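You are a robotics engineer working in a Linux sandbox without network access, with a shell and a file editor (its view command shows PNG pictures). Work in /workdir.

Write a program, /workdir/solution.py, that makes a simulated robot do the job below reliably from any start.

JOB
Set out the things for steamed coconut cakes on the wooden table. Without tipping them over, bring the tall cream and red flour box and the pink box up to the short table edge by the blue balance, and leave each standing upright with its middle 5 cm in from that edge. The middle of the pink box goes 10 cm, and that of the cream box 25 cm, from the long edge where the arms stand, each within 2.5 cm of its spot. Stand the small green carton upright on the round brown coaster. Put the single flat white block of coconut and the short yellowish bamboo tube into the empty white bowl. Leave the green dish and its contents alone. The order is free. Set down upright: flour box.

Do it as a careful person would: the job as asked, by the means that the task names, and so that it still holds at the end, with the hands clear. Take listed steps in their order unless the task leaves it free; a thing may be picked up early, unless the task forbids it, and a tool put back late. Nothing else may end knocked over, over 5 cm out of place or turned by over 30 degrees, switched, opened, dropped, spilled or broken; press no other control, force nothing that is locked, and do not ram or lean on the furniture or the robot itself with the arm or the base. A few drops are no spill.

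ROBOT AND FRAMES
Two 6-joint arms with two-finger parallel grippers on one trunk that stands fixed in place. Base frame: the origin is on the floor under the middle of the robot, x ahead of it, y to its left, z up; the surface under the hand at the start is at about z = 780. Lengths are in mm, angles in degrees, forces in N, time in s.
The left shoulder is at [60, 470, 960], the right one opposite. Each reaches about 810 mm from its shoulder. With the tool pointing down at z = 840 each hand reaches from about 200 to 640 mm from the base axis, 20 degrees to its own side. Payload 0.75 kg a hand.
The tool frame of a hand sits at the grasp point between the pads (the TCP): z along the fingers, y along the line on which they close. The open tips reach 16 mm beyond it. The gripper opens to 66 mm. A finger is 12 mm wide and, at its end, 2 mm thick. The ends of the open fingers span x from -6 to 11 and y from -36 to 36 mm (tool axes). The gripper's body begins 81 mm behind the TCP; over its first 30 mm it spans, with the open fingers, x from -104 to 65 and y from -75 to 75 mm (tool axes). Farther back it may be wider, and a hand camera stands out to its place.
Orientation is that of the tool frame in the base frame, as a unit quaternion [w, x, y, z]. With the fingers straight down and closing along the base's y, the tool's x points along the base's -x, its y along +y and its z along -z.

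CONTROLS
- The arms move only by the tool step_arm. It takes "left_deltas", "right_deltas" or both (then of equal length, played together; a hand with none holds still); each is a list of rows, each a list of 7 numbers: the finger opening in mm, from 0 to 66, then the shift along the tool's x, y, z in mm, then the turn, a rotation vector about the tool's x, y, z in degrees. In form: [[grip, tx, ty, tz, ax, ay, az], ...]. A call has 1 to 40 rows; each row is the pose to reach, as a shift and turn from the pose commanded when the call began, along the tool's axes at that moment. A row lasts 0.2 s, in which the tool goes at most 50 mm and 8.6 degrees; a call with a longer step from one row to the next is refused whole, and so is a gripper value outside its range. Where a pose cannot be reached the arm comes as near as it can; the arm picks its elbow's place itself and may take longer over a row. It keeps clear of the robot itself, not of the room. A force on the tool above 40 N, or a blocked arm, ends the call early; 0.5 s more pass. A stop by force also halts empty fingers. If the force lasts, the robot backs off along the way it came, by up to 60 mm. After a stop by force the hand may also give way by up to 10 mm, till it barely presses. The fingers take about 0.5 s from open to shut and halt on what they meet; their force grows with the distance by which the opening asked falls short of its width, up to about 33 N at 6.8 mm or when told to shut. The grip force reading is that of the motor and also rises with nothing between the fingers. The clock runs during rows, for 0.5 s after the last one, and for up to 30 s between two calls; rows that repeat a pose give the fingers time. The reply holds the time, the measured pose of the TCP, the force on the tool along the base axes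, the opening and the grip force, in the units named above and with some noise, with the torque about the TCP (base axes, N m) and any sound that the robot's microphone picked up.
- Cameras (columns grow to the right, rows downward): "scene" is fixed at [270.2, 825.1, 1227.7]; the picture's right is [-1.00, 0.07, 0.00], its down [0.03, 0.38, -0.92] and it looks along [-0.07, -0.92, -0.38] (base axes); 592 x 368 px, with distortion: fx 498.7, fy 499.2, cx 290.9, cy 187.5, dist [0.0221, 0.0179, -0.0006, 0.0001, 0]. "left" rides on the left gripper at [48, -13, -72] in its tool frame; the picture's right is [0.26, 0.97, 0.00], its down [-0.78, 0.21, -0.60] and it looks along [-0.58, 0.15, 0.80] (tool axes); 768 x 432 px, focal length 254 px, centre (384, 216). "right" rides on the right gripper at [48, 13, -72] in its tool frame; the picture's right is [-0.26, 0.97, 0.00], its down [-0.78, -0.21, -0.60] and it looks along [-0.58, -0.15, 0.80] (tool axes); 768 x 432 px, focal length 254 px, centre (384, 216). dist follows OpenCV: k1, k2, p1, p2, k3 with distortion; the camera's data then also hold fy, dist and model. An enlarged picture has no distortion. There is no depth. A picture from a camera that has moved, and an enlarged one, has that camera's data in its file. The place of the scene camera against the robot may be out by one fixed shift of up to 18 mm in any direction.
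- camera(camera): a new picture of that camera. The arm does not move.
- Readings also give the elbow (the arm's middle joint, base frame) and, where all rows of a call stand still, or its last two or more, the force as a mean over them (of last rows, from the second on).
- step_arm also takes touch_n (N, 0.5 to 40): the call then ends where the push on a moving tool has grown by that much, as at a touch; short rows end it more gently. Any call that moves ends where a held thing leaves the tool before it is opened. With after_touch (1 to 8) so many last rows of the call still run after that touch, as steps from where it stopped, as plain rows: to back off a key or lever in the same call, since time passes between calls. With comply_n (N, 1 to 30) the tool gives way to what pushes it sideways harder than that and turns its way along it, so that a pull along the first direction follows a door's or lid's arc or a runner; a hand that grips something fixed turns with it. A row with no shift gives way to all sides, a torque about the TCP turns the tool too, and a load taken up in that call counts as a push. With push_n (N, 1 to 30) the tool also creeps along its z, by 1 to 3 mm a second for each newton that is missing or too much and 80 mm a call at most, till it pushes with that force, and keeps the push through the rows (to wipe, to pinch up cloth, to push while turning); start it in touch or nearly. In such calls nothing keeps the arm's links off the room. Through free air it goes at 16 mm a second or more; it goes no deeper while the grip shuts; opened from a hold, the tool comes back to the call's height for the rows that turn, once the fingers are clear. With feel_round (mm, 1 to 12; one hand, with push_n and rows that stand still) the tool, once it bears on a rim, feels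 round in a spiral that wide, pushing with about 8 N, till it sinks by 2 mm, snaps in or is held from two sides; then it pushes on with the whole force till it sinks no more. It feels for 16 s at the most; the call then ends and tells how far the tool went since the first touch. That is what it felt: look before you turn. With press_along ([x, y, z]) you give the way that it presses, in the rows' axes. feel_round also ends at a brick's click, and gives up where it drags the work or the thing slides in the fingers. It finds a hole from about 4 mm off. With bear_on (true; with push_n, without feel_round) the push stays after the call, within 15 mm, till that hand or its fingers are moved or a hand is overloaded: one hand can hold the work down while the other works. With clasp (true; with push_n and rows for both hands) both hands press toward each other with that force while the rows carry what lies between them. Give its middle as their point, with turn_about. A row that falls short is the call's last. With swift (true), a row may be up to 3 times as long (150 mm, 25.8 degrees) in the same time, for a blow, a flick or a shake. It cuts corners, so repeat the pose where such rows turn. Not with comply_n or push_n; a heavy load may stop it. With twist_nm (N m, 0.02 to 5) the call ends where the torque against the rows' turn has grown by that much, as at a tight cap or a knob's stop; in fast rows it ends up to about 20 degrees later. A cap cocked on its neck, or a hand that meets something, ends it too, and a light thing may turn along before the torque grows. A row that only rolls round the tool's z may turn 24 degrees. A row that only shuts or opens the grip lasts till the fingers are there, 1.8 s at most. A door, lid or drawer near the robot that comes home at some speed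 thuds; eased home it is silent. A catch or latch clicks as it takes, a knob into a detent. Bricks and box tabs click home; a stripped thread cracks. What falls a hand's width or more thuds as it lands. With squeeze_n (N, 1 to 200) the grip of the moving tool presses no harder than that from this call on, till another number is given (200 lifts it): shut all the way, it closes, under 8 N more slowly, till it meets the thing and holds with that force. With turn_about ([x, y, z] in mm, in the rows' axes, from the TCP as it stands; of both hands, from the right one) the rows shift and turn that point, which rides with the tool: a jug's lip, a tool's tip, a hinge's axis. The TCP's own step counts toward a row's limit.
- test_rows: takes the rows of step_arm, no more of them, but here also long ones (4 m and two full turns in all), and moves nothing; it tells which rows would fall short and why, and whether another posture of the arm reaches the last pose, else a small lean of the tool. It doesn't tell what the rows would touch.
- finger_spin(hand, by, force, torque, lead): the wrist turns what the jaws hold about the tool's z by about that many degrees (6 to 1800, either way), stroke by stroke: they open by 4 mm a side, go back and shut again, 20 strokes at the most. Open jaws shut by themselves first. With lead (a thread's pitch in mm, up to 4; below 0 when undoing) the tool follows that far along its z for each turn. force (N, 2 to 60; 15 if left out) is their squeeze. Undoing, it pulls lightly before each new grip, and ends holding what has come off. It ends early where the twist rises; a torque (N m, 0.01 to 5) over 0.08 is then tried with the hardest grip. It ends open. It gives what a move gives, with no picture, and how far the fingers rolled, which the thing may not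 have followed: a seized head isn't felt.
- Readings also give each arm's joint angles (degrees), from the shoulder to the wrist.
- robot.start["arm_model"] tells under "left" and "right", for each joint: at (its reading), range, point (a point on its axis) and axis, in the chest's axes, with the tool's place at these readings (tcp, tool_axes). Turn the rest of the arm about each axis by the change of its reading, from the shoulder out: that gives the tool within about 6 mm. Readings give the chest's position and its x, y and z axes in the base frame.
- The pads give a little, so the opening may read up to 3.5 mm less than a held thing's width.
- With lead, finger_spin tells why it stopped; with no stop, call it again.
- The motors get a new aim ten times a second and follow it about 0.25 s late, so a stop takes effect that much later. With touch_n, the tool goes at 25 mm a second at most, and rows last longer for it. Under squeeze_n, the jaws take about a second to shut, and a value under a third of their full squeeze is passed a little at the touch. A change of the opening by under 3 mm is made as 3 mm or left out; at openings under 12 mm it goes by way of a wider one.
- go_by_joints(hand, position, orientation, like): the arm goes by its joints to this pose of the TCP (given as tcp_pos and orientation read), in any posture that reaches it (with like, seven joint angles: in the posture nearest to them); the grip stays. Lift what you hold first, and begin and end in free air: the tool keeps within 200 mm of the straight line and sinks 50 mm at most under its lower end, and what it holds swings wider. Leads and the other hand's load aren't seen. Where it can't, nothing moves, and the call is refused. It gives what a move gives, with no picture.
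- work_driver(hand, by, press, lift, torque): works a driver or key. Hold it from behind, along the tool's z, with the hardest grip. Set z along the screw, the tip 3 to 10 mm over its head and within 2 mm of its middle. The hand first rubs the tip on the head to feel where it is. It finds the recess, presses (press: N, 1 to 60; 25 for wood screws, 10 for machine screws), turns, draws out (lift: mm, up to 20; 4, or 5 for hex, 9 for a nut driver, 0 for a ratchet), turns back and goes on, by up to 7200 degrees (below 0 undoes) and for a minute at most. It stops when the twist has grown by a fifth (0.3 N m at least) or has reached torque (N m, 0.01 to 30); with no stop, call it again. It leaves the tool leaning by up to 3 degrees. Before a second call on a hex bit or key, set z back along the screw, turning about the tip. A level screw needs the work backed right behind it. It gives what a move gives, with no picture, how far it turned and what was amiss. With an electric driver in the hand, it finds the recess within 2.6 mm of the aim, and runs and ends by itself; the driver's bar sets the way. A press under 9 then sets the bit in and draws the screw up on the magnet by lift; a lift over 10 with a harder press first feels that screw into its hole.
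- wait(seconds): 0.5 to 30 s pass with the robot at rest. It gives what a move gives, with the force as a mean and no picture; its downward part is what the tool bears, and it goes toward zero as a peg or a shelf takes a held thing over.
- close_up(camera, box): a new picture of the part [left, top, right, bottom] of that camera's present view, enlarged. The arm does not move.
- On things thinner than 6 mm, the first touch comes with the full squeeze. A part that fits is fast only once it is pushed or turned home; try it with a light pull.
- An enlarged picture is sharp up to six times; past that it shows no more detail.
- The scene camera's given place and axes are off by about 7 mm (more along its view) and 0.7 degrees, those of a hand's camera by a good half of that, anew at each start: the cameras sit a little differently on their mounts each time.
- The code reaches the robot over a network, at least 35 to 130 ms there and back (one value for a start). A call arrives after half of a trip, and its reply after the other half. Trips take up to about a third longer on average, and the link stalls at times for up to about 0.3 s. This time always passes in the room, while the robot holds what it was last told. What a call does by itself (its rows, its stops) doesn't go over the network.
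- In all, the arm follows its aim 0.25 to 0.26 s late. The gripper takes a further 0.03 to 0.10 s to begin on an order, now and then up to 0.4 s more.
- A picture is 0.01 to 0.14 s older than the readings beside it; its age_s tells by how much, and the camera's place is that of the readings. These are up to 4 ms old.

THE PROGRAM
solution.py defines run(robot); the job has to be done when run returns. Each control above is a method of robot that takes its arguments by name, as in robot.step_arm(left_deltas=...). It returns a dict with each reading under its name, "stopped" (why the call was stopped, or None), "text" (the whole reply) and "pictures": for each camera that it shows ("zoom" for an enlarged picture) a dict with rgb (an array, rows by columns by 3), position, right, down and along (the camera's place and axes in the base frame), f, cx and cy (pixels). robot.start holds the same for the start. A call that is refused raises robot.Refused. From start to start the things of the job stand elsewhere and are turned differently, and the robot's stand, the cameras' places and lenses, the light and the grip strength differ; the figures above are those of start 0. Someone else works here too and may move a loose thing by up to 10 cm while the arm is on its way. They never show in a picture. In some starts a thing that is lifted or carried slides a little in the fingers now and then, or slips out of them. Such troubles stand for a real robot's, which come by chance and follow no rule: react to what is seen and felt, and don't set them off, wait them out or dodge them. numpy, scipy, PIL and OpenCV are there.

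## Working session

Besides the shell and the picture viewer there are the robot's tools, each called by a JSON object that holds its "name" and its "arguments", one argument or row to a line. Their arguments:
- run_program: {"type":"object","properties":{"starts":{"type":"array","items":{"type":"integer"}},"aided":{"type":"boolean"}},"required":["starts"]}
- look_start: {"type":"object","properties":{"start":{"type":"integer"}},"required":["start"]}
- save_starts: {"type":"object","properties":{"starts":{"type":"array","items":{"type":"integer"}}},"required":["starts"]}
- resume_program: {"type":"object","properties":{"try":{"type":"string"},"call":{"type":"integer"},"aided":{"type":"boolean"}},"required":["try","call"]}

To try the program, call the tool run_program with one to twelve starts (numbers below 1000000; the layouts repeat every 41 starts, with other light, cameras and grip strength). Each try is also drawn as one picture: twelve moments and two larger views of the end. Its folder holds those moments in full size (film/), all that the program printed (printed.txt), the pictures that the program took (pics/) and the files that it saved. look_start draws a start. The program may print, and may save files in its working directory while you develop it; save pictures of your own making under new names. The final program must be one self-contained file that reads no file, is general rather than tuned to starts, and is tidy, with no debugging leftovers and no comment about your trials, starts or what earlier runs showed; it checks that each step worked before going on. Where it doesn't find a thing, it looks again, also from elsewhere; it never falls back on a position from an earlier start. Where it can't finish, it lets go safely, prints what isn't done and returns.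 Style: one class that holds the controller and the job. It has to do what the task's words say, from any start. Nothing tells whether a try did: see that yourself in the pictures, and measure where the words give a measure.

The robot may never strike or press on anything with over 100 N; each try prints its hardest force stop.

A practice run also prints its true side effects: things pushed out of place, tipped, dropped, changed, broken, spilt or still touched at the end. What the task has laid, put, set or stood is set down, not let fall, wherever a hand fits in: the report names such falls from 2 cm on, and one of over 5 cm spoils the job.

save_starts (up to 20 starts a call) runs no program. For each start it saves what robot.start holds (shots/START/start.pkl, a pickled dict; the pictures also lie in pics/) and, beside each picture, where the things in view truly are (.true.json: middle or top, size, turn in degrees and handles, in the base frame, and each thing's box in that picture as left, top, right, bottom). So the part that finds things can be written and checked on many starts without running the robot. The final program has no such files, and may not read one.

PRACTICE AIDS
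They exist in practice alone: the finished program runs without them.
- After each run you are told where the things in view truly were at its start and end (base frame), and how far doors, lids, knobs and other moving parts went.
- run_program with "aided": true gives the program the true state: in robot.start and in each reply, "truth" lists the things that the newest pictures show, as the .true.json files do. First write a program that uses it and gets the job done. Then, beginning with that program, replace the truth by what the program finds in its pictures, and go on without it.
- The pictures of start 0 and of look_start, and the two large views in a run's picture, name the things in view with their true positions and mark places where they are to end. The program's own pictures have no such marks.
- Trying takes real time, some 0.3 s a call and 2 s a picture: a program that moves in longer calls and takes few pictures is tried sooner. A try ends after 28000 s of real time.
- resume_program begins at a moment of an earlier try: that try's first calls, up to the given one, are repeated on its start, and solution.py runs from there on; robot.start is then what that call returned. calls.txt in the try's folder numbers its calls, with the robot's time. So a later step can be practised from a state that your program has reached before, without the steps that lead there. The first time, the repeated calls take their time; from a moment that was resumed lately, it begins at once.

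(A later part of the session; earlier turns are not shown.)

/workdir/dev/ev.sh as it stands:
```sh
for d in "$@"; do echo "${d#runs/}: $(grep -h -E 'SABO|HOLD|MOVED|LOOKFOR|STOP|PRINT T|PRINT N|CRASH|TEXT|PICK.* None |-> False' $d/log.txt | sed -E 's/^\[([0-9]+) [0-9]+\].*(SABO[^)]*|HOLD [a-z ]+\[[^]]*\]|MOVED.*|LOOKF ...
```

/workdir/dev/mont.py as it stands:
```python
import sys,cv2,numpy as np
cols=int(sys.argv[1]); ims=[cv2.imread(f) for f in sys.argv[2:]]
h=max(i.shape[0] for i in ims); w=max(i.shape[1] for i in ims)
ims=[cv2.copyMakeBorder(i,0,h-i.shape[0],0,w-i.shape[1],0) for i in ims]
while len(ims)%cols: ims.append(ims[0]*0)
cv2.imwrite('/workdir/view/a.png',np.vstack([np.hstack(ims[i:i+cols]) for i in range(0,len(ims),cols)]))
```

{"name": "run_program", "arguments": {
  "starts": [287,288,289,290,291,292,293,294,295,296,297,320]
}}

```text
start 287: the program ran to its end; ended at 349 s after 274 calls; force stops 0; side effects: none; picture: runs/026_start287/film.png
truly, at the start (base frame, mm): jelly powder box middle [407.0, -155.0, 845.0], turned 0.0 degrees; wooden table top [625.0, 400.0, 780.0], turned 0.0 degrees; rice flour box middle [555.0, -237.0, 870.0], turned 0.0 degrees; coconut milk carton middle [408.0, -66.0, 835.0], turned 10.0 degrees; coaster middle [284.0, -122.0, 783.0], turned -76.0 degrees; coconut piece middle [245.0, 268.0, 788.0], turned -164.0 degrees; egg bowl middle [369.0, 85.0, 816.0], turned 78.0 degrees; bamboo tube middle [230.0, -26.0, 815.0], turned 12.0 degrees; balance weight plate middle [510.0, -500.0, 861.0], turned to 0.0 degrees (shut 0.0, open 12.0); dumpling middle [390.0, 356.0, 799.0], turned 0.0 degrees; tempeh slice middle [610.0, 170.0, 791.0], turned 0.0 degrees; dumpling middle [323.0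, 382.0, 801.0], turned -13.0 degrees; tempeh slice middle [610.0, 206.0, 791.0], turned 0.0 degrees; tempeh dish middle [610.0, 206.0, 795.0], turned 0.0 degrees; balance beam middle [620.0, -500.0, 832.0], turned to -0.0 degrees (shut 0.0, open 7.0)
truly, at the end (base frame, mm): jelly powder box middle [299.0, -298.0, 845.0], turned 0.0 degrees; wooden table top [625.0, 400.0, 780.0], turned 0.0 degrees; rice flour box middle [451.0, -299.0, 870.0], turned 0.0 degrees; coconut milk carton middle [283.0, -122.0, 841.0], turned 25.0 degrees; coaster middle [284.0, -122.0, 783.0], turned -76.0 degrees; coconut piece middle [294.0, 210.0, 788.0], turned 158.0 degrees; egg bowl middle [369.0, 85.0, 816.0], turned 78.0 degrees; bamboo tube middle [369.0, 86.0, 830.0], turned 11.0 degrees; dumpling middle [323.0, 382.0, 801.0], turned -13.0 degrees; dumpling middle [324.0, 450.0, 801.0], turned 85.0 degrees; dumpling middle [390.0, 356.0, 799.0], turned 0.0 degrees; dumpling tray middle [370.0, 416.0, 796.0], turned 0.0 degrees; dumpling middle [387.0, 466.0, 799.0], turned -28.0 degrees; dumpling middle [428.0, 416.0, 801.0], turned -22.0 degrees; balance weight plate middle [510.0, -500.0, 861.0], turned to 0.0 degrees (shut 0.0, open 12.0)
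truly, parts that move: balance weight plate turns from 0 (shut) to 12 (open) degrees: 0 at the start, 0 to 0 on the way, 0 at the end; balance beam turns from 0 (shut) to 7 (open) degrees: -0 at the start, -0 to -0 on the way, -0 at the end; balance goods pan turns from 0 (shut) to 12 (open) degrees: 0 at the start, 0 to 0 on the way, 0 at the end
Trouble: the coconut has slipped out.
Trouble: something has been moved.
Trouble: something has been moved.
Trouble: something has been moved.
Trouble: the fingers have missed the coconut.
Trouble: the fingers have missed the coconut.
Trouble: the fingers have missed the coconut.
Trouble: the fingers have missed the coconut.
Not in place: coconut.

start 288: the program ran to its end; ended at 233 s after 200 calls; force stops 0; side effects: none; picture: runs/026_start288/film.png
truly, at the start (base frame, mm): jelly powder box middle [279.0, -420.0, 845.0], turned 0.0 degrees; wooden table top [625.0, 300.0, 780.0], turned 0.0 degrees; rice flour box middle [472.0, -383.0, 870.0], turned 0.0 degrees; coconut milk carton middle [500.0, -269.0, 835.0], turned -165.0 degrees; coaster middle [354.0, -267.0, 783.0], turned -162.0 degrees; coconut piece middle [248.0, -23.0, 788.0], turned 159.0 degrees; egg bowl middle [391.0, -103.0, 816.0], turned 104.0 degrees; bamboo tube middle [251.0, -85.0, 815.0], turned -2.0 degrees; dumpling middle [390.0, 176.0, 799.0], turned 0.0 degrees; dumpling middle [323.0, 202.0, 801.0], turned -13.0 degrees; dumpling tray middle [370.0, 236.0, 796.0], turned 0.0 degrees; dumpling middle [324.0, 270.0, 801.0], turned 85.0 degrees; dumpling middle [428.0, 236.0, 801.0], turned -22.0 degrees; dumpling middle [387.0, 286.0, 799.0], turned -28.0 degrees; tempeh slice middle [610.0, -10.0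, 791.0], turned 0.0 degrees; tempeh slice middle [610.0, 26.0, 791.0], turned 0.0 degrees
truly, at the end (base frame, mm): jelly powder box middle [301.0, -399.0, 845.0], turned 0.0 degrees; wooden table top [625.0, 300.0, 780.0], turned 0.0 degrees; rice flour box middle [452.0, -399.0, 870.0], turned 0.0 degrees; coconut milk carton middle [355.0, -267.0, 841.0], turned -164.0 degrees; coaster middle [355.0, -266.0, 783.0], turned -162.0 degrees; coconut piece middle [393.0, -102.0, 803.0], turned 158.0 degrees; egg bowl middle [391.0, -103.0, 816.0], turned 104.0 degrees; bamboo tube middle [391.0, -105.0, 846.0], turned -3.0 degrees; dumpling middle [324.0, 270.0, 801.0], turned 85.0 degrees; dumpling middle [387.0, 286.0, 799.0], turned -28.0 degrees; dumpling middle [323.0, 202.0, 801.0], turned -13.0 degrees; dumpling tray middle [370.0, 236.0, 796.0], turned 0.0 degrees; dumpling middle [390.0, 176.0, 799.0], turned 0.0 degrees; dumpling middle [428.0, 236.0, 801.0], turned -22.0 degrees
truly, parts that move: balance weight plate turns from 0 (shut) to 12 (open) degrees: 0 at the start, 0 to 0 on the way, 0 at the end; balance beam turns from 0 (shut) to 7 (open) degrees: -0 at the start, -0 to -0 on the way, -0 at the end; balance goods pan turns from 0 (shut) to 12 (open) degrees: 0 at the start, 0 to 0 on the way, 0 at the end
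All is set out.

start 289: the program ran to its end; ended at 241 s after 212 calls; force stops 0; side effects: none; picture: runs/026_start289/film.png
truly, at the start (base frame, mm): jelly powder box middle [318.0, -343.0, 845.0], turned 0.0 degrees; wooden table top [675.0, 350.0, 780.0], turned 0.0 degrees; rice flour box middle [554.0, -344.0, 870.0], turned 0.0 degrees; coconut milk carton middle [581.0, -251.0, 835.0], turned 3.0 degrees; coaster middle [346.0, -223.0, 783.0], turned -105.0 degrees; coconut piece middle [296.0, 107.0, 788.0], turned -143.0 degrees; egg bowl middle [465.0, -51.0, 816.0], turned -89.0 degrees; bamboo tube middle [283.0, -38.0, 815.0], turned -172.0 degrees; dumpling middle [373.0, 263.0, 801.0], turned -13.0 degrees; dumpling middle [440.0, 237.0, 799.0], turned 0.0 degrees; balance weight plate middle [560.0, -550.0, 861.0], turned to 0.0 degrees (shut 0.0, open 12.0); dumpling tray middle [420.0, 297.0, 796.0], turned 0.0 degrees; dumpling middle [374.0, 331.0, 801.0], turned 85.0 degrees; dumpling middle [478.0, 297.0, 801.0], turned -22.0 degrees; tempeh slice middle [660.0, 51.0, 791.0], turned 0.0 degrees
truly, at the end (base frame, mm): jelly powder box middle [351.0, -348.0, 845.0], turned 0.0 degrees; wooden table top [675.0, 350.0, 780.0], turned 0.0 degrees; rice flour box middle [501.0, -350.0, 870.0], turned 0.0 degrees; coconut milk carton middle [348.0, -223.0, 841.0], turned -12.0 degrees; coaster middle [346.0, -222.0, 783.0], turned -105.0 degrees; coconut piece middle [464.0, -47.0, 803.0], turned -143.0 degrees; egg bowl middle [463.0, -47.0, 816.0], turned -89.0 degrees; bamboo tube middle [463.0, -47.0, 846.0], turned -180.0 degrees; dumpling middle [374.0, 331.0, 801.0], turned 85.0 degrees; dumpling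 middle [373.0, 263.0, 801.0], turned -13.0 degrees; dumpling middle [437.0, 347.0, 799.0], turned -28.0 degrees; dumpling tray middle [420.0, 297.0, 796.0], turned 0.0 degrees; dumpling middle [440.0, 237.0, 799.0], turned 0.0 degrees; dumpling middle [478.0, 297.0, 801.0], turned -22.0 degrees
truly, parts that move: balance weight plate turns from 0 (shut) to 12 (open) degrees: 0 at the start, 0 to 0 on the way, 0 at the end; balance beam turns from 0 (shut) to 7 (open) degrees: -0 at the start, -0 to -0 on the way, -0 at the end; balance goods pan turns from 0 (shut) to 12 (open) degrees: 0 at the start, 0 to 0 on the way, 0 at the end
All is set out.

start 290: the program ran to its end; ended at 310 s after 249 calls; force stops 0; side effects: none; picture: runs/026_start290/film.png
truly, at the start (base frame, mm): jelly powder box middle [380.0, -328.0, 845.0], turned 0.0 degrees; wooden table top [675.0, 400.0, 780.0], turned 0.0 degrees; rice flour box middle [537.0, -164.0, 870.0], turned 0.0 degrees; coconut milk carton middle [631.0, -87.0, 835.0], turned 174.0 degrees; coaster middle [326.0, -126.0, 783.0], turned 85.0 degrees; coconut piece middle [284.0, 225.0, 788.0], turned 61.0 degrees; egg bowl middle [465.0, 70.0, 816.0], turned 90.0 degrees; bamboo tube middle [281.0, 130.0, 815.0], turned 14.0 degrees; dumpling middle [440.0, 352.0, 799.0], turned 0.0 degrees; dumpling middle [373.0, 378.0, 801.0], turned -13.0 degrees; tempeh slice middle [660.0, 166.0, 791.0], turned 0.0 degrees; tempeh slice middle [660.0, 202.0, 791.0], turned 0.0 degrees; tempeh dish middle [660.0, 202.0, 795.0], turned 0.0 degrees; balance weight plate middle [560.0, -500.0, 861.0], turned to 0.0 degrees (shut 0.0, open 12.0); dumpling tray middle [420.0, 412.0, 796.0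], turned 0.0 degrees; tempeh slice middle [660.0, 238.0, 791.0], turned 0.0 degrees
truly, at the end (base frame, mm): jelly powder box middle [350.0, -299.0, 845.0], turned 0.0 degrees; wooden table top [675.0, 400.0, 780.0], turned 0.0 degrees; rice flour box middle [500.0, -299.0, 870.0], turned 0.0 degrees; coconut milk carton middle [326.0, -127.0, 841.0], turned -155.0 degrees; coaster middle [326.0, -126.0, 783.0], turned 85.0 degrees; coconut piece middle [468.0, 69.0, 803.0], turned 167.0 degrees; egg bowl middle [465.0, 70.0, 816.0], turned 90.0 degrees; bamboo tube middle [466.0, 71.0, 846.0], turned -1.0 degrees; dumpling middle [373.0, 378.0, 801.0], turned -13.0 degrees; dumpling middle [374.0, 446.0, 801.0], turned 85.0 degrees; dumpling middle [440.0, 352.0, 799.0], turned 0.0 degrees; dumpling tray middle [420.0, 412.0, 796.0], turned 0.0 degrees; dumpling middle [437.0, 462.0, 799.0], turned -28.0 degrees; dumpling middle [478.0, 412.0, 801.0], turned -22.0 degrees; balance weight plate middle [560.0, -500.0, 861.0], turned to 0.0 degrees (shut 0.0, open 12.0)
truly, parts that move: balance weight plate turns from 0 (shut) to 12 (open) degrees: 0 at the start, 0 to 0 on the way, 0 at the end; balance beam turns from 0 (shut) to 7 (open) degrees: -0 at the start, -0 to -0 on the way, -0 at the end; balance goods pan turns from 0 (shut) to 12 (open) degrees: 0 at the start, 0 to 0 on the way, 0 at the end; tea urn tap turns from 0 (shut) to 55 (open) degrees: -0 at the start, -0 to -0 on the way, -0 at the end
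Trouble: something has been moved.
All is set out.

start 291: the program ran to its end; ended at 248 s after 219 calls; force stops 0; side effects: none; picture: runs/026_start291/film.png
truly, at the start (base frame, mm): jelly powder box middle [323.0, -384.0, 845.0], turned 0.0 degrees; wooden table top [625.0, 300.0, 780.0], turned 0.0 degrees; rice flour box middle [544.0, -419.0, 870.0], turned 0.0 degrees; coconut milk carton middle [517.0, -170.0, 835.0], turned -72.0 degrees; coaster middle [276.0, -218.0, 783.0], turned 28.0 degrees; coconut piece middle [250.0, 41.0, 788.0], turned -163.0 degrees; egg bowl middle [440.0, -43.0, 816.0], turned 0.0 degrees; bamboo tube middle [392.0, -159.0, 815.0], turned 158.0 degrees; dumpling middle [387.0, 337.0, 799.0], turned -28.0 degrees; dumpling middle [324.0, 321.0, 801.0], turned 85.0 degrees; bread slice middle [370.0, 630.0, 787.0]; dumpling middle [428.0, 287.0, 801.0], turned -22.0 degrees; dumpling tray middle [370.0, 287.0, 796.0], turned 0.0 degrees; dumpling middle [323.0, 253.0, 801.0], turned -13.0 degrees; dumpling middle [390.0, 227.0, 799.0], turned 0.0 degrees; coffee bean bowl middle [630.0, 580.0, 811.0], turned 0.0 degrees
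truly, at the end (base frame, mm): jelly powder box middle [300.0, -399.0, 845.0], turned 1.0 degrees; wooden table top [625.0, 300.0, 780.0], turned 0.0 degrees; rice flour box middle [447.0, -398.0, 870.0], turned -1.0 degrees; coconut milk carton middle [277.0, -218.0, 841.0], turned -102.0 degrees; coaster middle [276.0, -218.0, 783.0], turned 29.0 degrees; coconut piece middle [440.0, -42.0, 803.0], turned -148.0 degrees; egg bowl middle [440.0, -43.0, 816.0], turned 0.0 degrees; bamboo tube middle [442.0, -40.0, 846.0], turned 159.0 degrees; dumpling middle [324.0, 321.0, 801.0], turned 85.0 degrees; dumpling middle [323.0, 253.0, 801.0], turned -13.0 degrees; dumpling middle [387.0, 337.0, 799.0], turned -28.0 degrees; dumpling tray middle [370.0, 287.0, 796.0], turned 0.0 degrees; dumpling middle [390.0, 227.0, 799.0], turned 0.0 degrees; dumpling middle [428.0, 287.0, 801.0], turned -22.0 degrees
truly, parts that move: balance weight plate turns from 0 (shut) to 12 (open) degrees: 0 at the start, 0 to 0 on the way, 0 at the end; balance beam turns from 0 (shut) to 7 (open) degrees: -0 at the start, -0 to -0 on the way, -0 at the end; balance goods pan turns from 0 (shut) to 12 (open) degrees: 0 at the start, 0 to 0 on the way, 0 at the end
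All is set out.

start 292: the program ran to its end; ended at 318 s after 265 calls; force stops 0; side effects: none; picture: runs/026_start292/film.png
truly, at the start (base frame, mm): jelly powder box middle [255.0, -273.0, 845.0], turned 0.0 degrees; rice flour box middle [416.0, -252.0, 870.0], turned 0.0 degrees; coconut milk carton middle [464.0, -176.0, 835.0], turned -86.0 degrees; coaster middle [287.0, -165.0, 783.0], turned 4.0 degrees; coconut piece middle [369.0, 133.0, 788.0], turned -26.0 degrees; egg bowl middle [430.0, -38.0, 816.0], turned 87.0 degrees; bamboo tube middle [288.0, 70.0, 815.0], turned -80.0 degrees; dumpling middle [390.0, 240.0, 799.0], turned 0.0 degrees; dumpling middle [323.0, 266.0, 801.0], turned -13.0 degrees; balance weight plate middle [510.0, -550.0, 861.0], turned to 0.0 degrees (shut 0.0, open 12.0); dumpling tray middle [370.0, 300.0, 796.0], turned 0.0 degrees; tempeh slice middle [610.0, 54.0, 791.0], turned 0.0 degrees; dumpling middle [428.0, 300.0, 801.0], turned -22.0 degrees; dumpling middle [324.0, 334.0, 801.0], turned 85.0 degrees; tempeh slice middle [610.0, 90.0, 791.0], turned 0.0 degrees; tempeh dish middle [610.0, 90.0, 795.0], turned 0.0 degrees
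truly, at the end (base frame, mm): jelly powder box middle [299.0, -349.0, 845.0], turned 0.0 degrees; rice flour box middle [449.0, -350.0, 870.0], turned 0.0 degrees; coconut milk carton middle [288.0, -164.0, 841.0], turned -102.0 degrees; coaster middle [287.0, -164.0, 783.0], turned 4.0 degrees; coconut piece middle [430.0, -41.0, 803.0], turned 109.0 degrees; egg bowl middle [430.0, -38.0, 816.0], turned 87.0 degrees; bamboo tube middle [429.0, -38.0, 846.0], turned -105.0 degrees; dumpling middle [324.0, 334.0, 801.0], turned 85.0 degrees; dumpling middle [323.0, 266.0, 801.0], turned -13.0 degrees; dumpling middle [387.0, 350.0, 799.0], turned -28.0 degrees; dumpling tray middle [370.0, 300.0, 796.0], turned 0.0 degrees; dumpling middle [390.0, 240.0, 799.0], turned 0.0 degrees; dumpling middle [428.0, 300.0, 801.0], turned -22.0 degrees; balance weight plate middle [510.0, -550.0, 861.0], turned to 0.0 degrees (shut 0.0, open 12.0)
truly, parts that move: balance weight plate turns from 0 (shut) to 12 (open) degrees: 0 at the start, 0 to 0 on the way, 0 at the end; balance beam turns from 0 (shut) to 7 (open) degrees: -0 at the start, -0 to -0 on the way, -0 at the end; balance goods pan turns from 0 (shut) to 12 (open) degrees: 0 at the start, 0 to 0 on the way, 0 at the end
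Trouble: something has been moved.
All is set out.

start 293: the program ran to its end; ended at 274 s after 238 calls; force stops 0; side effects: none; picture: runs/026_start293/film.png
truly, at the start (base frame, mm): jelly powder box middle [330.0, -147.0, 845.0], turned 0.0 degrees; rice flour box middle [490.0, -323.0, 870.0], turned 0.0 degrees; coconut milk carton middle [523.0, -246.0, 835.0], turned -53.0 degrees; coaster middle [476.0, -129.0, 783.0], turned 156.0 degrees; coconut piece middle [271.0, 204.0, 788.0], turned -158.0 degrees; egg bowl middle [425.0, 28.0, 816.0], turned -84.0 degrees; bamboo tube middle [231.0, 136.0, 815.0], turned -79.0 degrees; dumpling middle [390.0, 316.0, 799.0], turned 0.0 degrees; dumpling middle [323.0, 342.0, 801.0], turned -13.0 degrees; tempeh slice middle [610.0, 130.0, 791.0], turned 0.0 degrees; tempeh slice middle [610.0, 166.0, 791.0], turned 0.0 degrees; tempeh dish middle [610.0, 166.0, 795.0], turned 0.0 degrees
truly, at the end (base frame, mm): jelly powder box middle [301.0, -349.0, 845.0], turned 0.0 degrees; wooden table top [625.0, 350.0, 780.0], turned 0.0 degrees; rice flour box middle [449.0, -350.0, 870.0], turned 0.0 degrees; coconut milk carton middle [477.0, -129.0, 841.0], turned 7.0 degrees; coaster middle [476.0, -129.0, 783.0], turned 156.0 degrees; coconut piece middle [425.0, 27.0, 803.0], turned -67.0 degrees; egg bowl middle [425.0, 28.0, 816.0], turned -84.0 degrees; bamboo tube middle [425.0, 29.0, 846.0], turned -90.0 degrees; dumpling tray middle [370.0, 376.0, 796.0], turned 0.0 degrees; balance weight plate middle [510.0, -550.0, 861.0], turned to 0.0 degrees (shut 0.0, open 12.0)
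truly, parts that move: balance weight plate turns from 0 (shut) to 12 (open) degrees: 0 at the start, 0 to 0 on the way, 0 at the end; balance beam turns from 0 (shut) to 7 (open) degrees: -0 at the start, -0 to -0 on the way, -0 at the end; balance goods pan turns from 0 (shut) to 12 (open) degrees: 0 at the start, 0 to 0 on the way, 0 at the end
All is set out.

start 294: the program ran to its end; ended at 253 s after 218 calls; force stops 0; side effects: none; picture: runs/026_start294/film.png
truly, at the start (base frame, mm): jelly powder box middle [317.0, -278.0, 845.0], turned 0.0 degrees; rice flour box middle [499.0, -197.0, 870.0], turned 0.0 degrees; coconut milk carton middle [536.0, -46.0, 835.0], turned 173.0 degrees; coaster middle [339.0, -118.0, 783.0], turned 30.0 degrees; coconut piece middle [292.0, 262.0, 788.0], turned 104.0 degrees; egg bowl middle [440.0, 107.0, 816.0], turned 0.0 degrees; bamboo tube middle [307.0, 136.0, 815.0], turned -93.0 degrees; balance weight plate middle [510.0, -500.0, 861.0], turned to 0.0 degrees (shut 0.0, open 12.0); dumpling middle [390.0, 377.0, 799.0], turned 0.0 degrees
truly, at the end (base frame, mm): jelly powder box middle [299.0, -299.0, 845.0], turned 0.0 degrees; wooden table top [625.0, 400.0, 780.0], turned 0.0 degrees; rice flour box middle [449.0, -298.0, 870.0], turned 0.0 degrees; coconut milk carton middle [337.0, -117.0, 841.0], turned -158.0 degrees; coaster middle [339.0, -118.0, 783.0], turned 30.0 degrees; coconut piece middle [439.0, 105.0, 803.0], turned 104.0 degrees; egg bowl middle [440.0, 107.0, 816.0], turned 0.0 degrees; bamboo tube middle [440.0, 107.0, 846.0], turned -102.0 degrees; dumpling middle [323.0, 403.0, 801.0], turned -13.0 degrees; dumpling middle [390.0, 377.0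, 799.0], turned 0.0 degrees; dumpling tray middle [370.0, 437.0, 796.0], turned 0.0 degrees; balance weight plate middle [510.0, -500.0, 861.0], turned to 0.0 degrees (shut 0.0, open 12.0)
truly, parts that move: balance weight plate turns from 0 (shut) to 12 (open) degrees: 0 at the start, 0 to 0 on the way, 0 at the end; balance beam turns from 0 (shut) to 7 (open) degrees: -0 at the start, -0 to -0 on the way, -0 at the end; balance goods pan turns from 0 (shut) to 12 (open) degrees: 0 at the start, 0 to 0 on the way, 0 at the end
All is set out.

start 295: the program ran to its end; ended at 274 s after 226 calls; force stops 0; side effects: none; picture: runs/026_start295/film.png
truly, at the start (base frame, mm): jelly powder box middle [405.0, -362.0, 845.0], turned 0.0 degrees; wooden table top [625.0, 300.0, 780.0], turned 0.0 degrees; rice flour box middle [555.0, -374.0, 870.0], turned 0.0 degrees; coconut milk carton middle [577.0, -306.0, 835.0], turned -26.0 degrees; coaster middle [370.0, -275.0, 783.0], turned 0.0 degrees; coconut piece middle [323.0, 83.0, 788.0], turned 7.0 degrees; egg bowl middle [397.0, -123.0, 816.0], turned -81.0 degrees; bamboo tube middle [226.0, -31.0, 815.0], turned -135.0 degrees; bread slice middle [370.0, 630.0, 787.0]; dumpling middle [387.0, 285.0, 799.0], turned -28.0 degrees; dumpling middle [324.0, 269.0, 801.0], turned 85.0 degrees; dumpling middle [428.0, 235.0, 801.0], turned -22.0 degrees; dumpling tray middle [370.0, 235.0, 796.0], turned 0.0 degrees; coffee bean bowl middle [630.0, 580.0, 811.0], turned 0.0 degrees; dumpling middle [323.0, 201.0, 801.0], turned -13.0 degrees; dumpling middle [390.0, 175.0, 799.0], turned 0.0 degrees
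truly, at the end (base frame, mm): jelly powder box middle [302.0, -399.0, 845.0], turned 0.0 degrees; wooden table top [625.0, 300.0, 780.0], turned 0.0 degrees; rice flour box middle [450.0, -400.0, 870.0], turned 0.0 degrees; coconut milk carton middle [369.0, -275.0, 841.0], turned -9.0 degrees; coaster middle [370.0, -275.0, 783.0], turned 0.0 degrees; coconut piece middle [398.0, -121.0, 803.0], turned -8.0 degrees; egg bowl middle [397.0, -123.0, 816.0], turned -81.0 degrees; bamboo tube middle [397.0, -123.0, 846.0], turned -135.0 degrees; dumpling middle [324.0, 269.0, 801.0], turned 85.0 degrees; dumpling middle [387.0, 285.0, 799.0], turned -28.0 degrees; dumpling middle [323.0, 201.0, 801.0], turned -13.0 degrees; dumpling tray middle [370.0, 235.0, 796.0], turned 0.0 degrees; dumpling middle [390.0, 175.0, 799.0], turned 0.0 degrees; dumpling middle [428.0, 235.0, 801.0], turned -22.0 degrees
truly, parts that move: balance weight plate turns from 0 (shut) to 12 (open) degrees: 0 at the start, 0 to 0 on the way, 0 at the end; balance beam turns from 0 (shut) to 7 (open) degrees: -0 at the start, -0 to -0 on the way, -0 at the end; balance goods pan turns from 0 (shut) to 12 (open) degrees: 0 at the start, 0 to 0 on the way, 0 at the end
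All is set out.

start 296: the program ran to its end; ended at 241 s after 204 calls; force stops 0; side effects: none; picture: runs/026_start296/film.png
truly, at the start (base frame, mm): jelly powder box middle [249.0, -427.0, 845.0], turned 0.0 degrees; rice flour box middle [441.0, -358.0, 870.0], turned 0.0 degrees; coconut milk carton middle [511.0, -168.0, 835.0], turned 84.0 degrees; coaster middle [355.0, -206.0, 783.0], turned 161.0 degrees; coconut piece middle [289.0, 60.0, 788.0], turned 5.0 degrees; egg bowl middle [440.0, -38.0, 816.0], turned 0.0 degrees; bamboo tube middle [320.0, -24.0, 815.0], turned -129.0 degrees; dumpling middle [390.0, 232.0, 799.0], turned 0.0 degrees; balance weight plate middle [510.0, -600.0, 861.0], turned to 0.0 degrees (shut 0.0, open 12.0); dumpling middle [323.0, 258.0, 801.0], turned -13.0 degrees; dumpling tray middle [370.0, 292.0, 796.0], turned 0.0 degrees; tempeh slice middle [610.0, 46.0, 791.0], turned 0.0 degrees; dumpling middle [428.0, 292.0, 801.0], turned -22.0 degrees; dumpling middle [324.0, 326.0, 801.0], turned 85.0 degrees; tempeh slice middle [610.0, 82.0, 791.0], turned 0.0 degrees; tempeh dish middle [610.0, 82.0, 795.0], turned 0.0 degrees
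truly, at the end (base frame, mm): jelly powder box middle [300.0, -398.0, 845.0], turned 0.0 degrees; wooden table top [625.0, 300.0, 780.0], turned 0.0 degrees; rice flour box middle [448.0, -400.0, 870.0], turned 0.0 degrees; coconut milk carton middle [357.0, -205.0, 841.0], turned 69.0 degrees; coaster middle [355.0, -206.0, 783.0], turned 161.0 degrees; coconut piece middle [439.0, -41.0, 803.0], turned 34.0 degrees; egg bowl middle [440.0, -38.0, 816.0], turned 0.0 degrees; bamboo tube middle [441.0, -39.0, 846.0], turned -128.0 degrees; dumpling middle [324.0, 326.0, 801.0], turned 85.0 degrees; dumpling middle [323.0, 258.0, 801.0], turned -13.0 degrees; dumpling middle [387.0, 342.0, 799.0], turned -28.0 degrees; dumpling tray middle [370.0, 292.0, 796.0], turned 0.0 degrees; dumpling middle [390.0, 232.0, 799.0], turned 0.0 degrees; dumpling middle [428.0, 292.0, 801.0], turned -22.0 degrees
truly, parts that move: balance weight plate turns from 0 (shut) to 12 (open) degrees: 0 at the start, 0 to 0 on the way, 0 at the end; balance beam turns from 0 (shut) to 7 (open) degrees: -0 at the start, -0 to -0 on the way, -0 at the end; balance goods pan turns from 0 (shut) to 12 (open) degrees: 0 at the start, 0 to 0 on the way, 0 at the end
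All is set out.

start 297: the program ran to its end; ended at 282 s after 235 calls; force stops 0; side effects: none; picture: runs/026_start297/film.png
truly, at the start (base frame, mm): jelly powder box middle [318.0, -254.0, 845.0], turned 0.0 degrees; rice flour box middle [455.0, -128.0, 870.0], turned 0.0 degrees; coconut milk carton middle [476.0, -54.0, 835.0], turned -153.0 degrees; coaster middle [248.0, -7.0, 783.0], turned -2.0 degrees; coconut piece middle [319.0, 257.0, 788.0], turned -134.0 degrees; egg bowl middle [387.0, 100.0, 816.0], turned 0.0 degrees; bamboo tube middle [246.0, 79.0, 815.0], turned -5.0 degrees; tempeh slice middle [557.0, 184.0, 791.0], turned 0.0 degrees; tempeh slice middle [557.0, 220.0, 791.0], turned 0.0 degrees; tempeh dish middle [557.0, 220.0, 795.0], turned 0.0 degrees; tempeh slice middle [557.0, 256.0, 791.0], turned 0.0 degrees; dumpling middle [337.0, 370.0, 799.0], turned 0.0 degrees; dumpling middle [270.0, 396.0, 801.0], turned -13.0 degrees; balance weight plate middle [510.0, -550.0, 861.0], turned to 0.0 degrees (shut 0.0, open 12.0); dumpling middle [375.0, 430.0, 801.0], turned -22.0 degrees; dumpling tray middle [317.0, 430.0, 796.0], turned 0.0 degrees
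truly, at the end (base frame, mm): jelly powder box middle [302.0, -349.0, 845.0], turned 0.0 degrees; wooden table top [625.0, 350.0, 780.0], turned 0.0 degrees; rice flour box middle [450.0, -348.0, 870.0], turned 0.0 degrees; coconut milk carton middle [248.0, -6.0, 841.0], turned -137.0 degrees; coaster middle [248.0, -6.0, 783.0], turned -2.0 degrees; coconut piece middle [388.0, 100.0, 803.0], turned -87.0 degrees; egg bowl middle [387.0, 100.0, 816.0], turned 0.0 degrees; bamboo tube middle [386.0, 99.0, 846.0], turned -2.0 degrees; dumpling middle [270.0, 396.0, 801.0], turned -13.0 degrees; dumpling middle [337.0, 370.0, 799.0], turned 0.0 degrees; dumpling middle [271.0, 464.0, 801.0], turned 85.0 degrees; dumpling tray middle [317.0, 430.0, 796.0], turned 0.0 degrees; dumpling middle [375.0, 430.0, 801.0], turned -22.0 degrees; dumpling middle [334.0, 480.0, 799.0], turned -28.0 degrees; balance weight plate middle [510.0, -550.0, 861.0], turned to 0.0 degrees (shut 0.0, open 12.0)
truly, parts that move: balance weight plate turns from 0 (shut) to 12 (open) degrees: 0 at the start, 0 to 0 on the way, 0 at the end; balance beam turns from 0 (shut) to 7 (open) degrees: -0 at the start, -0 to -0 on the way, -0 at the end; balance goods pan turns from 0 (shut) to 12 (open) degrees: 0 at the start, 0 to 0 on the way, 0 at the end
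All is set out.

start 320: the program ran to its end; ended at 277 s after 233 calls; force stops 0; side effects: none; picture: runs/026_start320/film.png
truly, at the start (base frame, mm): jelly powder box middle [294.0, -323.0, 845.0], turned 0.0 degrees; rice flour box middle [549.0, -382.0, 870.0], turned 0.0 degrees; coconut milk carton middle [540.0, -159.0, 835.0], turned -76.0 degrees; coaster middle [423.0, -189.0, 783.0], turned -47.0 degrees; coconut piece middle [508.0, 97.0, 788.0], turned 4.0 degrees; egg bowl middle [490.0, -27.0, 816.0], turned 0.0 degrees; bamboo tube middle [326.0, -137.0, 815.0], turned -86.0 degrees; dumpling middle [373.0, 269.0, 801.0], turned -13.0 degrees; dumpling middle [440.0, 243.0, 799.0], turned 0.0 degrees; dumpling tray middle [420.0, 303.0, 796.0], turned 0.0 degrees; dumpling middle [374.0, 337.0, 801.0], turned 85.0 degrees
truly, at the end (base frame, mm): jelly powder box middle [348.0, -398.0, 845.0], turned 0.0 degrees; rice flour box middle [495.0, -400.0, 870.0], turned 0.0 degrees; coconut milk carton middle [424.0, -188.0, 841.0], turned -106.0 degrees; coaster middle [423.0, -189.0, 783.0], turned -47.0 degrees; coconut piece middle [488.0, -27.0, 803.0], turned 20.0 degrees; egg bowl middle [487.0, -24.0, 816.0], turned 2.0 degrees; bamboo tube middle [491.0, -23.0, 846.0], turned -74.0 degrees; dumpling tray middle [420.0, 303.0, 796.0], turned 0.0 degrees; dumpling middle [440.0, 243.0, 799.0], turned 0.0 degrees
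truly, parts that move: balance weight plate turns from 0 (shut) to 12 (open) degrees: 0 at the start, 0 to 0 on the way, 0 at the end; balance beam turns from 0 (shut) to 7 (open) degrees: -0 at the start, -0 to -0 on the way, -0 at the end; balance goods pan turns from 0 (shut) to 12 (open) degrees: 0 at the start, 0 to 0 on the way, 0 at the end
Trouble: something has been moved.
All is set out.
```

```bash
cd /workdir && sh dev/ev.sh runs/026_*; grep -n -A200 "PICK coconut" runs/026_start287/log.txt | cut -c1-230 | head -120
```

```text
026_start287: 41 HOLD pink box [-2.9 0. 3.2];115 HOLD carton [-0.7 0. 11. ];115 MOVED ['carton'];121 HOLD carton [ 0.1 -0. 3.5];156 STOP stopped in row 4 (left hand): the held ;156 PRINT Trouble: the coconut has slipped out.;160 LOOKFOR coconut;166 MOVED ['coconut'];166 PRINT Trouble: something has been moved.;169 MOVED ['coconut'];169 PRINT Trouble: something has been moved.;172 MOVED ['coconut'];172 PRINT Trouble: something has been moved.;182 PRINT Trouble: the fingers have missed the coconut.;196 PRINT Trouble: the fingers have missed the coconut.;210 PRINT Trouble: the fingers have missed the coconut.; 0.96 
026_start288:  0.92 0.95 
026_start289:  0.9 0.95 
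026_start290: 135 MOVED ['coaster'];200 MOVED ['tube', 'coaster'];200 PRINT Trouble: something has been moved.;200 LOOKFOR coaster; 0.86 0.94 
026_start291: 73 HOLD flour box [-1.6 -1.5 -1. ]; 0.89 0.95 
026_start292: 44 MOVED ['bowl', 'dish'];62 LOOKFOR bowl;65 LOOKFOR dish;216 MOVED ['tube'];216 PRINT Trouble: something has been moved.; 0.92 0.96 
026_start293:  0.9 0.95 
026_start294: 110 HOLD carton [-1.1 -0. -1.6];130 MOVED ['coaster'];130 LOOKFOR coaster; 0.92 0.98 
026_start295: 109 HOLD carton [ 0.7 -0. -2.1];132 MOVED ['coaster'];132 LOOKFOR coaster; 0.88 0.96 
026_start296:  0.89 0.96 
026_start297:  0.9 0.95 
026_start320: 140 MOVED ['tray'];140 PRINT Trouble: something has been moved.;140 LOOKFOR tray; 0.93 0.96 
53:[136 154] PICK coconut left [243.2 267.3 800.4  15.8  -5. ] -> [367.5  84.9 815.5 -14.2  -5. ] bowl w40.0 c11
54-[140 164]   look l [236.2 307.1 990.    7.4  -5.6] res [-0.2 -0.2  0.3  0.1 -0.1  0. ] | coconut   | coco1.0:0.93 
55-[143 167]   look l [247.2 266.3 859.4  15.6  -5.1] res [-0.3 -0.3  0.6 -0.1  0.1 -0. ] | coconut   | coco1.0:0.91 
56-[146 169]   look l [244.4 267.4 825.   16.3  -4.8] res [-0.2 -0.3  0.7 -0.   0.1  0. ] | coconut   | coco1.0:0.90 
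57-[149 173]   grip 0 -> 39.6 10.3 [242.  268.6 798.6  16.5  -5.3]
58-[152 176]   look l [242.3 268.8 822.2  16.4  -5.5] res [-0.4 -0.5  0.2 -0.1 -0.   0.1] | None  | held  w39.6 |  
59-[155 180]   look l [275.5 223.9 840.3   3.2  -4.9] res [-0.5 -0.6  0.4 -0.1 -0.1 -0.1] | bowl  | held  w39.6 |  
60-[156 182] STOP stopped in row 4 (left hand): the held thing left the tool; the commanded pose is now the measured one
61-[156 182] PRINT Trouble: the coconut has slipped out.
62-[158 186]   grip 66.0 -> 65.8 0.1 [302.8 196.  956.   -0.2  -5.1]
63-[160 187]   look l [303.8 196.  956.   -0.1  -5.3] res [ 0.3 -0.4  0.1  0.   0.1  0. ] | coconut   | coco1.0:0.05 
64-[160 187] LOOKFOR coconut
65-[163 190]   look l [ 226.9  105.8 1040.3   40.    11.1] res [-0.2 -0.1 -0.4  0.1 -0.  -0. ] | None   | coco1.0:0.08 
66-[163 190]   -> True [289.7 206.6 800. ] 
67:[163 190] PICK coconut left [289.1 206.9 800.5 -21.9   5. ] -> [366.3  85.1 815.5 -21.9   5. ] bowl w16.0 c6
68-[166 197]   look l [257.4 160.1 957.2   6.5   8.3] res [-0.2  0.  -0.1  0.1 -0.   0. ] | coconut   | coco0.7:0.56 MOVED ['coconut']
69-[166 197] PRINT Trouble: something has been moved.
70:[166 197] PICK coconut left [198.8 234.4 800.4   0.1 -10. ] -> [376.1  82.4 815.4 -14.9 -10. ] bowl w60.0 c43
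71-[169 204]   look l [214.1 233.4 884.8   0.   -9.8] res [-0.1  0.   0.2 -0.1 -0.2  0. ] | coconut   | coco1.0:0.79 MOVED ['coconut']
72-[169 204] PRINT Trouble: something has been moved.
73:[169 204] PICK coconut left [192.4 240.8 800.2  -0.3 -15. ] -> [376.7  82.2 815.2 -15.3 -15. ] bowl w60.0 c65
74-[172 211]   look l [214.  241.6 882.7  -0.4 -15.6] res [ 0.3  0.1  0.3 -0.  -0.2  0. ] | coconut   | coco1.0:0.83 MOVED ['coconut']
75-[172 211] PRINT Trouble: something has been moved.
76:[172 211] PICK coconut left [194.4 232.3 800.2  -0.1 -15. ] -> [376.8  87.5 815.2  14.9 -15. ] bowl w60.0 c66
77-[175 217]   look l [216.4 231.9 882.6  -0.2 -15.4] res [ 0.3 -0.1  0.   0.  -0.2  0. ] | coconut   | coco1.0:0.72 
78-[178 220]   look l [209.1 231.4 848.1   0.1 -15.1] res [ 0.2  0.2 -0.1  0.1 -0.   0. ] | coconut   | coco1.0:0.80 
79-[181 226]   grip 0 -> 0.0 6.7 [193.8 233.3 798.6   0.4 -15. ]
80-[182 227]   grip 66.0 -> 65.8 0.1 [193.6 233.4 798.5   0.3 -15. ]
81-[182 227] PRINT Trouble: the fingers have missed the coconut.
82-[184 230]   grip 66.0 -> 65.8 0.2 [214.7 234.5 880.7   0.  -15.1]
83-[186 231]   look l [214.8 234.  881.2   0.1 -15. ] res [-0.1 -0.1  0.2 -0.1 -0.1  0.1] | coconut   | coco1.0:0.74 
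84:[186 231] PICK coconut left [194.5 232.5 800.2  -0.2 -15. ] -> [377.2  84.9 815.2  -0.2 -15. ] bowl w60.0 c65
85-[189 238]   look l [217.6 232.5 884.4   0.2 -14.9] res [ 0.6 -0.2 -0.2 -0.1 -0.2  0.1] | coconut   | coco1.0:0.74 
86-[192 240]   look l [209.9 232.1 849.7   0.  -15.4] res [ 0.3  0.2 -0.1  0.1 -0.   0. ] | coconut   | coco1.0:0.79 
87-[195 247]   grip 0 -> 0.0 6.4 [193.1 232.1 797.8   0.3 -14.9]
88-[196 248]   grip 66.0 -> 65.5 0.0 [192.9 232.3 797.7   0.2 -15.1]
89-[196 248] PRINT Trouble: the fingers have missed the coconut.
90-[198 251]   grip 66.0 -> 65.5 0.1 [212.9 233.  879.5  -0.1 -14.9]
91-[200 252]   look l [214.1 232.3 879.6  -0.  -14.9] res [ 1.2 -0.2 -0.5 -0.  -0.1  0.1] | coconut   | coco1.0:0.78 
92:[200 252] PICK coconut left [193.6 232.6 800.3   0.1 -15. ] -> [376.8  87.6 815.2  15.1 -15. ] bowl w60.0 c72
93-[203 259]   look l [215.3 232.8 884.1  -0.1 -15. ] res [ 0.1 -0.1  0.  -0.  -0.1  0. ] | coconut   | coco1.0:0.77 
94-[206 261]   look l [208.6 233.3 849.3   0.2 -15.1] res [-0.1  0.3 -0.2  0.1 -0.   0. ] | coconut   | coco1.0:0.79 
95-[209 267]   grip 0 -> 0.9 0.1 [192.5 233.7 797.    0.3 -15.3]
96-[210 269]   grip 66.0 -> 65.8 0.2 [191.9 234.7 796.4   0.4 -15.3]
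97-[210 269] PRINT Trouble: the fingers have missed the coconut.
98-[212 272]   grip 66.0 -> 65.8 0.0 [212.9 235.9 879.1  -0.1 -15.7]
99-[214 273]   look l [213.5 235.3 879.8  -0.1 -15.7] res [ 0.1 -0.1 -0.   0.   0.  -0. ] | coconut   | coco1.0:0.72 
100:[214 273] PICK coconut left [194.1 233.  800.3  -0.2 -15. ] -> [377.2  85.  815.2  -0.2 -15. ] bowl w60.0 c75
101-[217 279]   look l [215.4 233.6 883.6   0.2 -15. ] res [ 0.3 -0.1 -0.1 -0.  -0.1  0.1] | coconut   | coco1.0:0.77 
102-[220 282]   look l [208.4 231.6 847.7   0.  -14.7] res [-0.1  0.3 -0.1  0.1 -0.   0. ] | coconut   | coco1.0:0.78 
103-[223 288]   grip 0 -> 0.0 6.7 [192.5 232.4 799.3  -0.3 -15.3]
104-[224 290]   grip 66.0 -> 66.0 0.0 [192.3 232.6 799.2  -0.3 -15.3]
105-[224 290] PRINT Trouble: the fingers have missed the coconut.
106-[226 293]   grip 66.0 -> 66.0 0.1 [214.3 233.  881.5  -0.4 -15.7]
107-[228 294]   look l [215.  232.5 882.1  -0.4 -15.6] res [ 0.3  0.   0.1 -0.  -0.1  0. ] | coconut   | coco1.0:0.76 
108-[228 294] PICK tube left [227.8 -25.7 837.1 -15.    0. ] -> [367.1  85.  852.  -15.    0. ] bowl w40.0 c6
109-[231 302]   look l [220.5  91.4 899.5  -8.6  -6.9] res [ 0.4  0.6 -0.9  0.1 -0.1 -0.2] | tube   | tube0.6:0.83 
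110-[234 304]   look l [229.4 -26.1 915.  -14.7  -0.1] res [-0.4  0.7 -0.6  0.2  0.  -0. ] | tube   | tube1.0:0.97 coco0.4:0.56 
111-[237 307]   look l [229.5 -27.6 880.6 -14.9   0.4] res [-0.2  0.5 -0.6  0.3  0.   0. ] | tube   | tube1.0:0.89 
112-[240 312]   grip 0 -> 40.2 9.4 [226.9 -25.1 834.1 -15.1  -0.3]
113-[243 314]   look l [227.3 -26.6 859.9 -15.   -0.1] res [-0.   0.3 -0.2  0.2  0.1  0.1] | None  | held  w40.2 |  
114-[246 318]   look l [267.1   3.  919.7 -19.2   0.2] res [-0.4  0.5 -0.3  0.2 -0.1 -0. ] | bowl  | held  w40.2 | bowl0.4:0.87 
115-[249 321]   look l [304.2  46.7 948.  -17.9  -0. ] res [-0.4  0.7  0.3  0.  -0.  -0. ] | bowl  | held  w40.2 | bowl0.3:0.99 
116-[252 324]   look l [367.3  86.6 926.9 -14.9  -1. ] res [ 0.4 -0.3 -0.1  0.2  0.   0. ] | bowl  | held  w40.2 | bowl0.4:0.99 
117-[261 332]   lowered [ 0.7  0.1 -2.1  0.3  0.2] [8.9, -10.8, 9.0]
118-[262 334]   grip 56.0 -> 56.4 0.0 [366.3  85.4 846.9 -14.7  -0.1]
119-[264 337]   grip 66.0 -> 66.0 0.1 [364.8  85.1 961.6 -14.8  -0. ]
120-[266 338]   look l [364.7  85.3 962.2 -14.8   0.1] res [0.2 0.1 0.1 0.1 0.1 0. ] | tube   | tube1.0:0.91 
121-[266 338]   inbowl tube [1.0, 0.96]
122-[270 344]   look r [ 262.3 -199.8 1074.6  -17.8   -3. ] res [-0.8 -0.3  1.1 -0.1  0.   0. ] | None   |  
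123-[273 347]   look r [ 311.3 -210.4 1053.9    3.3   -8.3] res [ 0.7 -0.3  0.8 -0.1  0.1 -0. ] | None   |  
124-[274 349] PRINT Not in place: coconut.
125-[274 349] END {'pink box': [297.0, -300.0, 845.0], 'flour box': [451.0, -301.0, 870.0], 'carton': [281.0, -122.0, 841.0], 'bowl': [367.0, 85.0, 816.0], 'dish': [606.0, 206.0, 795.0], 'tray': [367.0, 416.0, 795.0], 'steamer': [
```

View /workdir/runs/026_start287/film.png

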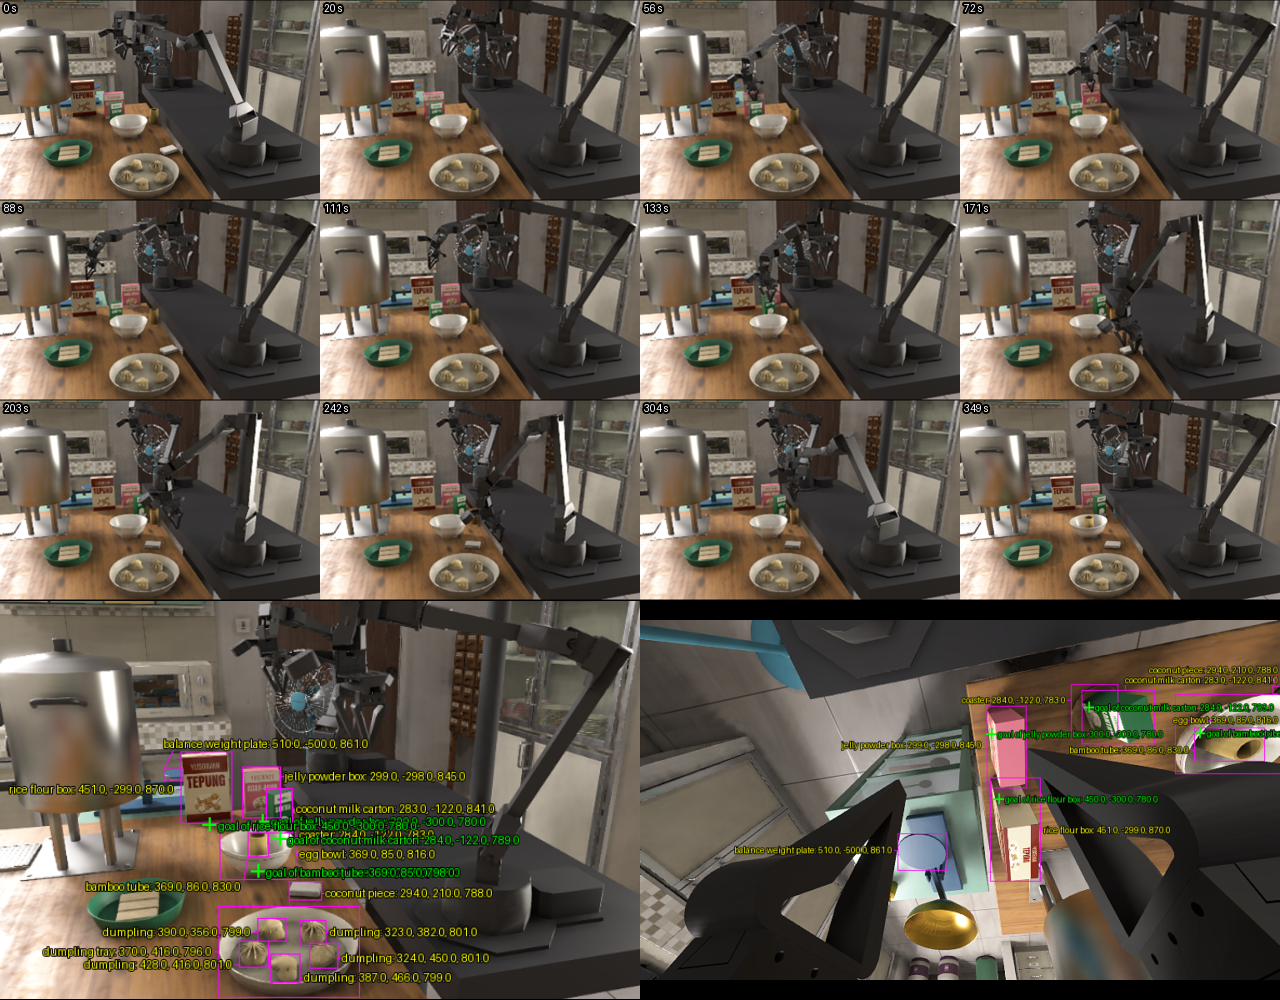

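```bash
cd /workdir && ls runs/026_start287 | head -80 | tr '\n' ' '; python3 dev/mont.py 2 runs/026_start287/o160.jpg runs/026_start287/o163.jpg runs/026_start287/o166.jpg runs/026_start287/o169.jpg runs/026_start287/o175.jpg runs/026_start287/o234.jpg
```

```text
calls.txt film film.png log.txt o005.jpg o008.jpg o011.jpg o014.jpg o017.jpg o020.jpg o023.jpg o026.jpg o029.jpg o032.jpg o035.jpg o041.jpg o044.jpg o047.jpg o050.jpg o063.jpg o066.jpg o069.jpg o072.jpg o078.jpg o081.jpg o084.jpg o097.jpg o100.jpg o103.jpg o106.jpg o112.jpg o115.jpg o118.jpg o121.jpg o136.jpg o140.jpg o143.jpg o146.jpg o152.jpg o155.jpg o160.jpg o163.jpg o166.jpg o169.jpg o172.jpg o175.jpg o178.jpg o186.jpg o189.jpg o192.jpg o200.jpg o203.jpg o206.jpg o214.jpg o217.jpg o220.jpg o228.jpg o231.jpg o234.jpg o237.jpg o243.jpg o246.jpg o249.jpg o252.jpg o266.jpg o270.jpg o273.jpg pics printed.txt solution.py start.pkl tape.pkl 
```

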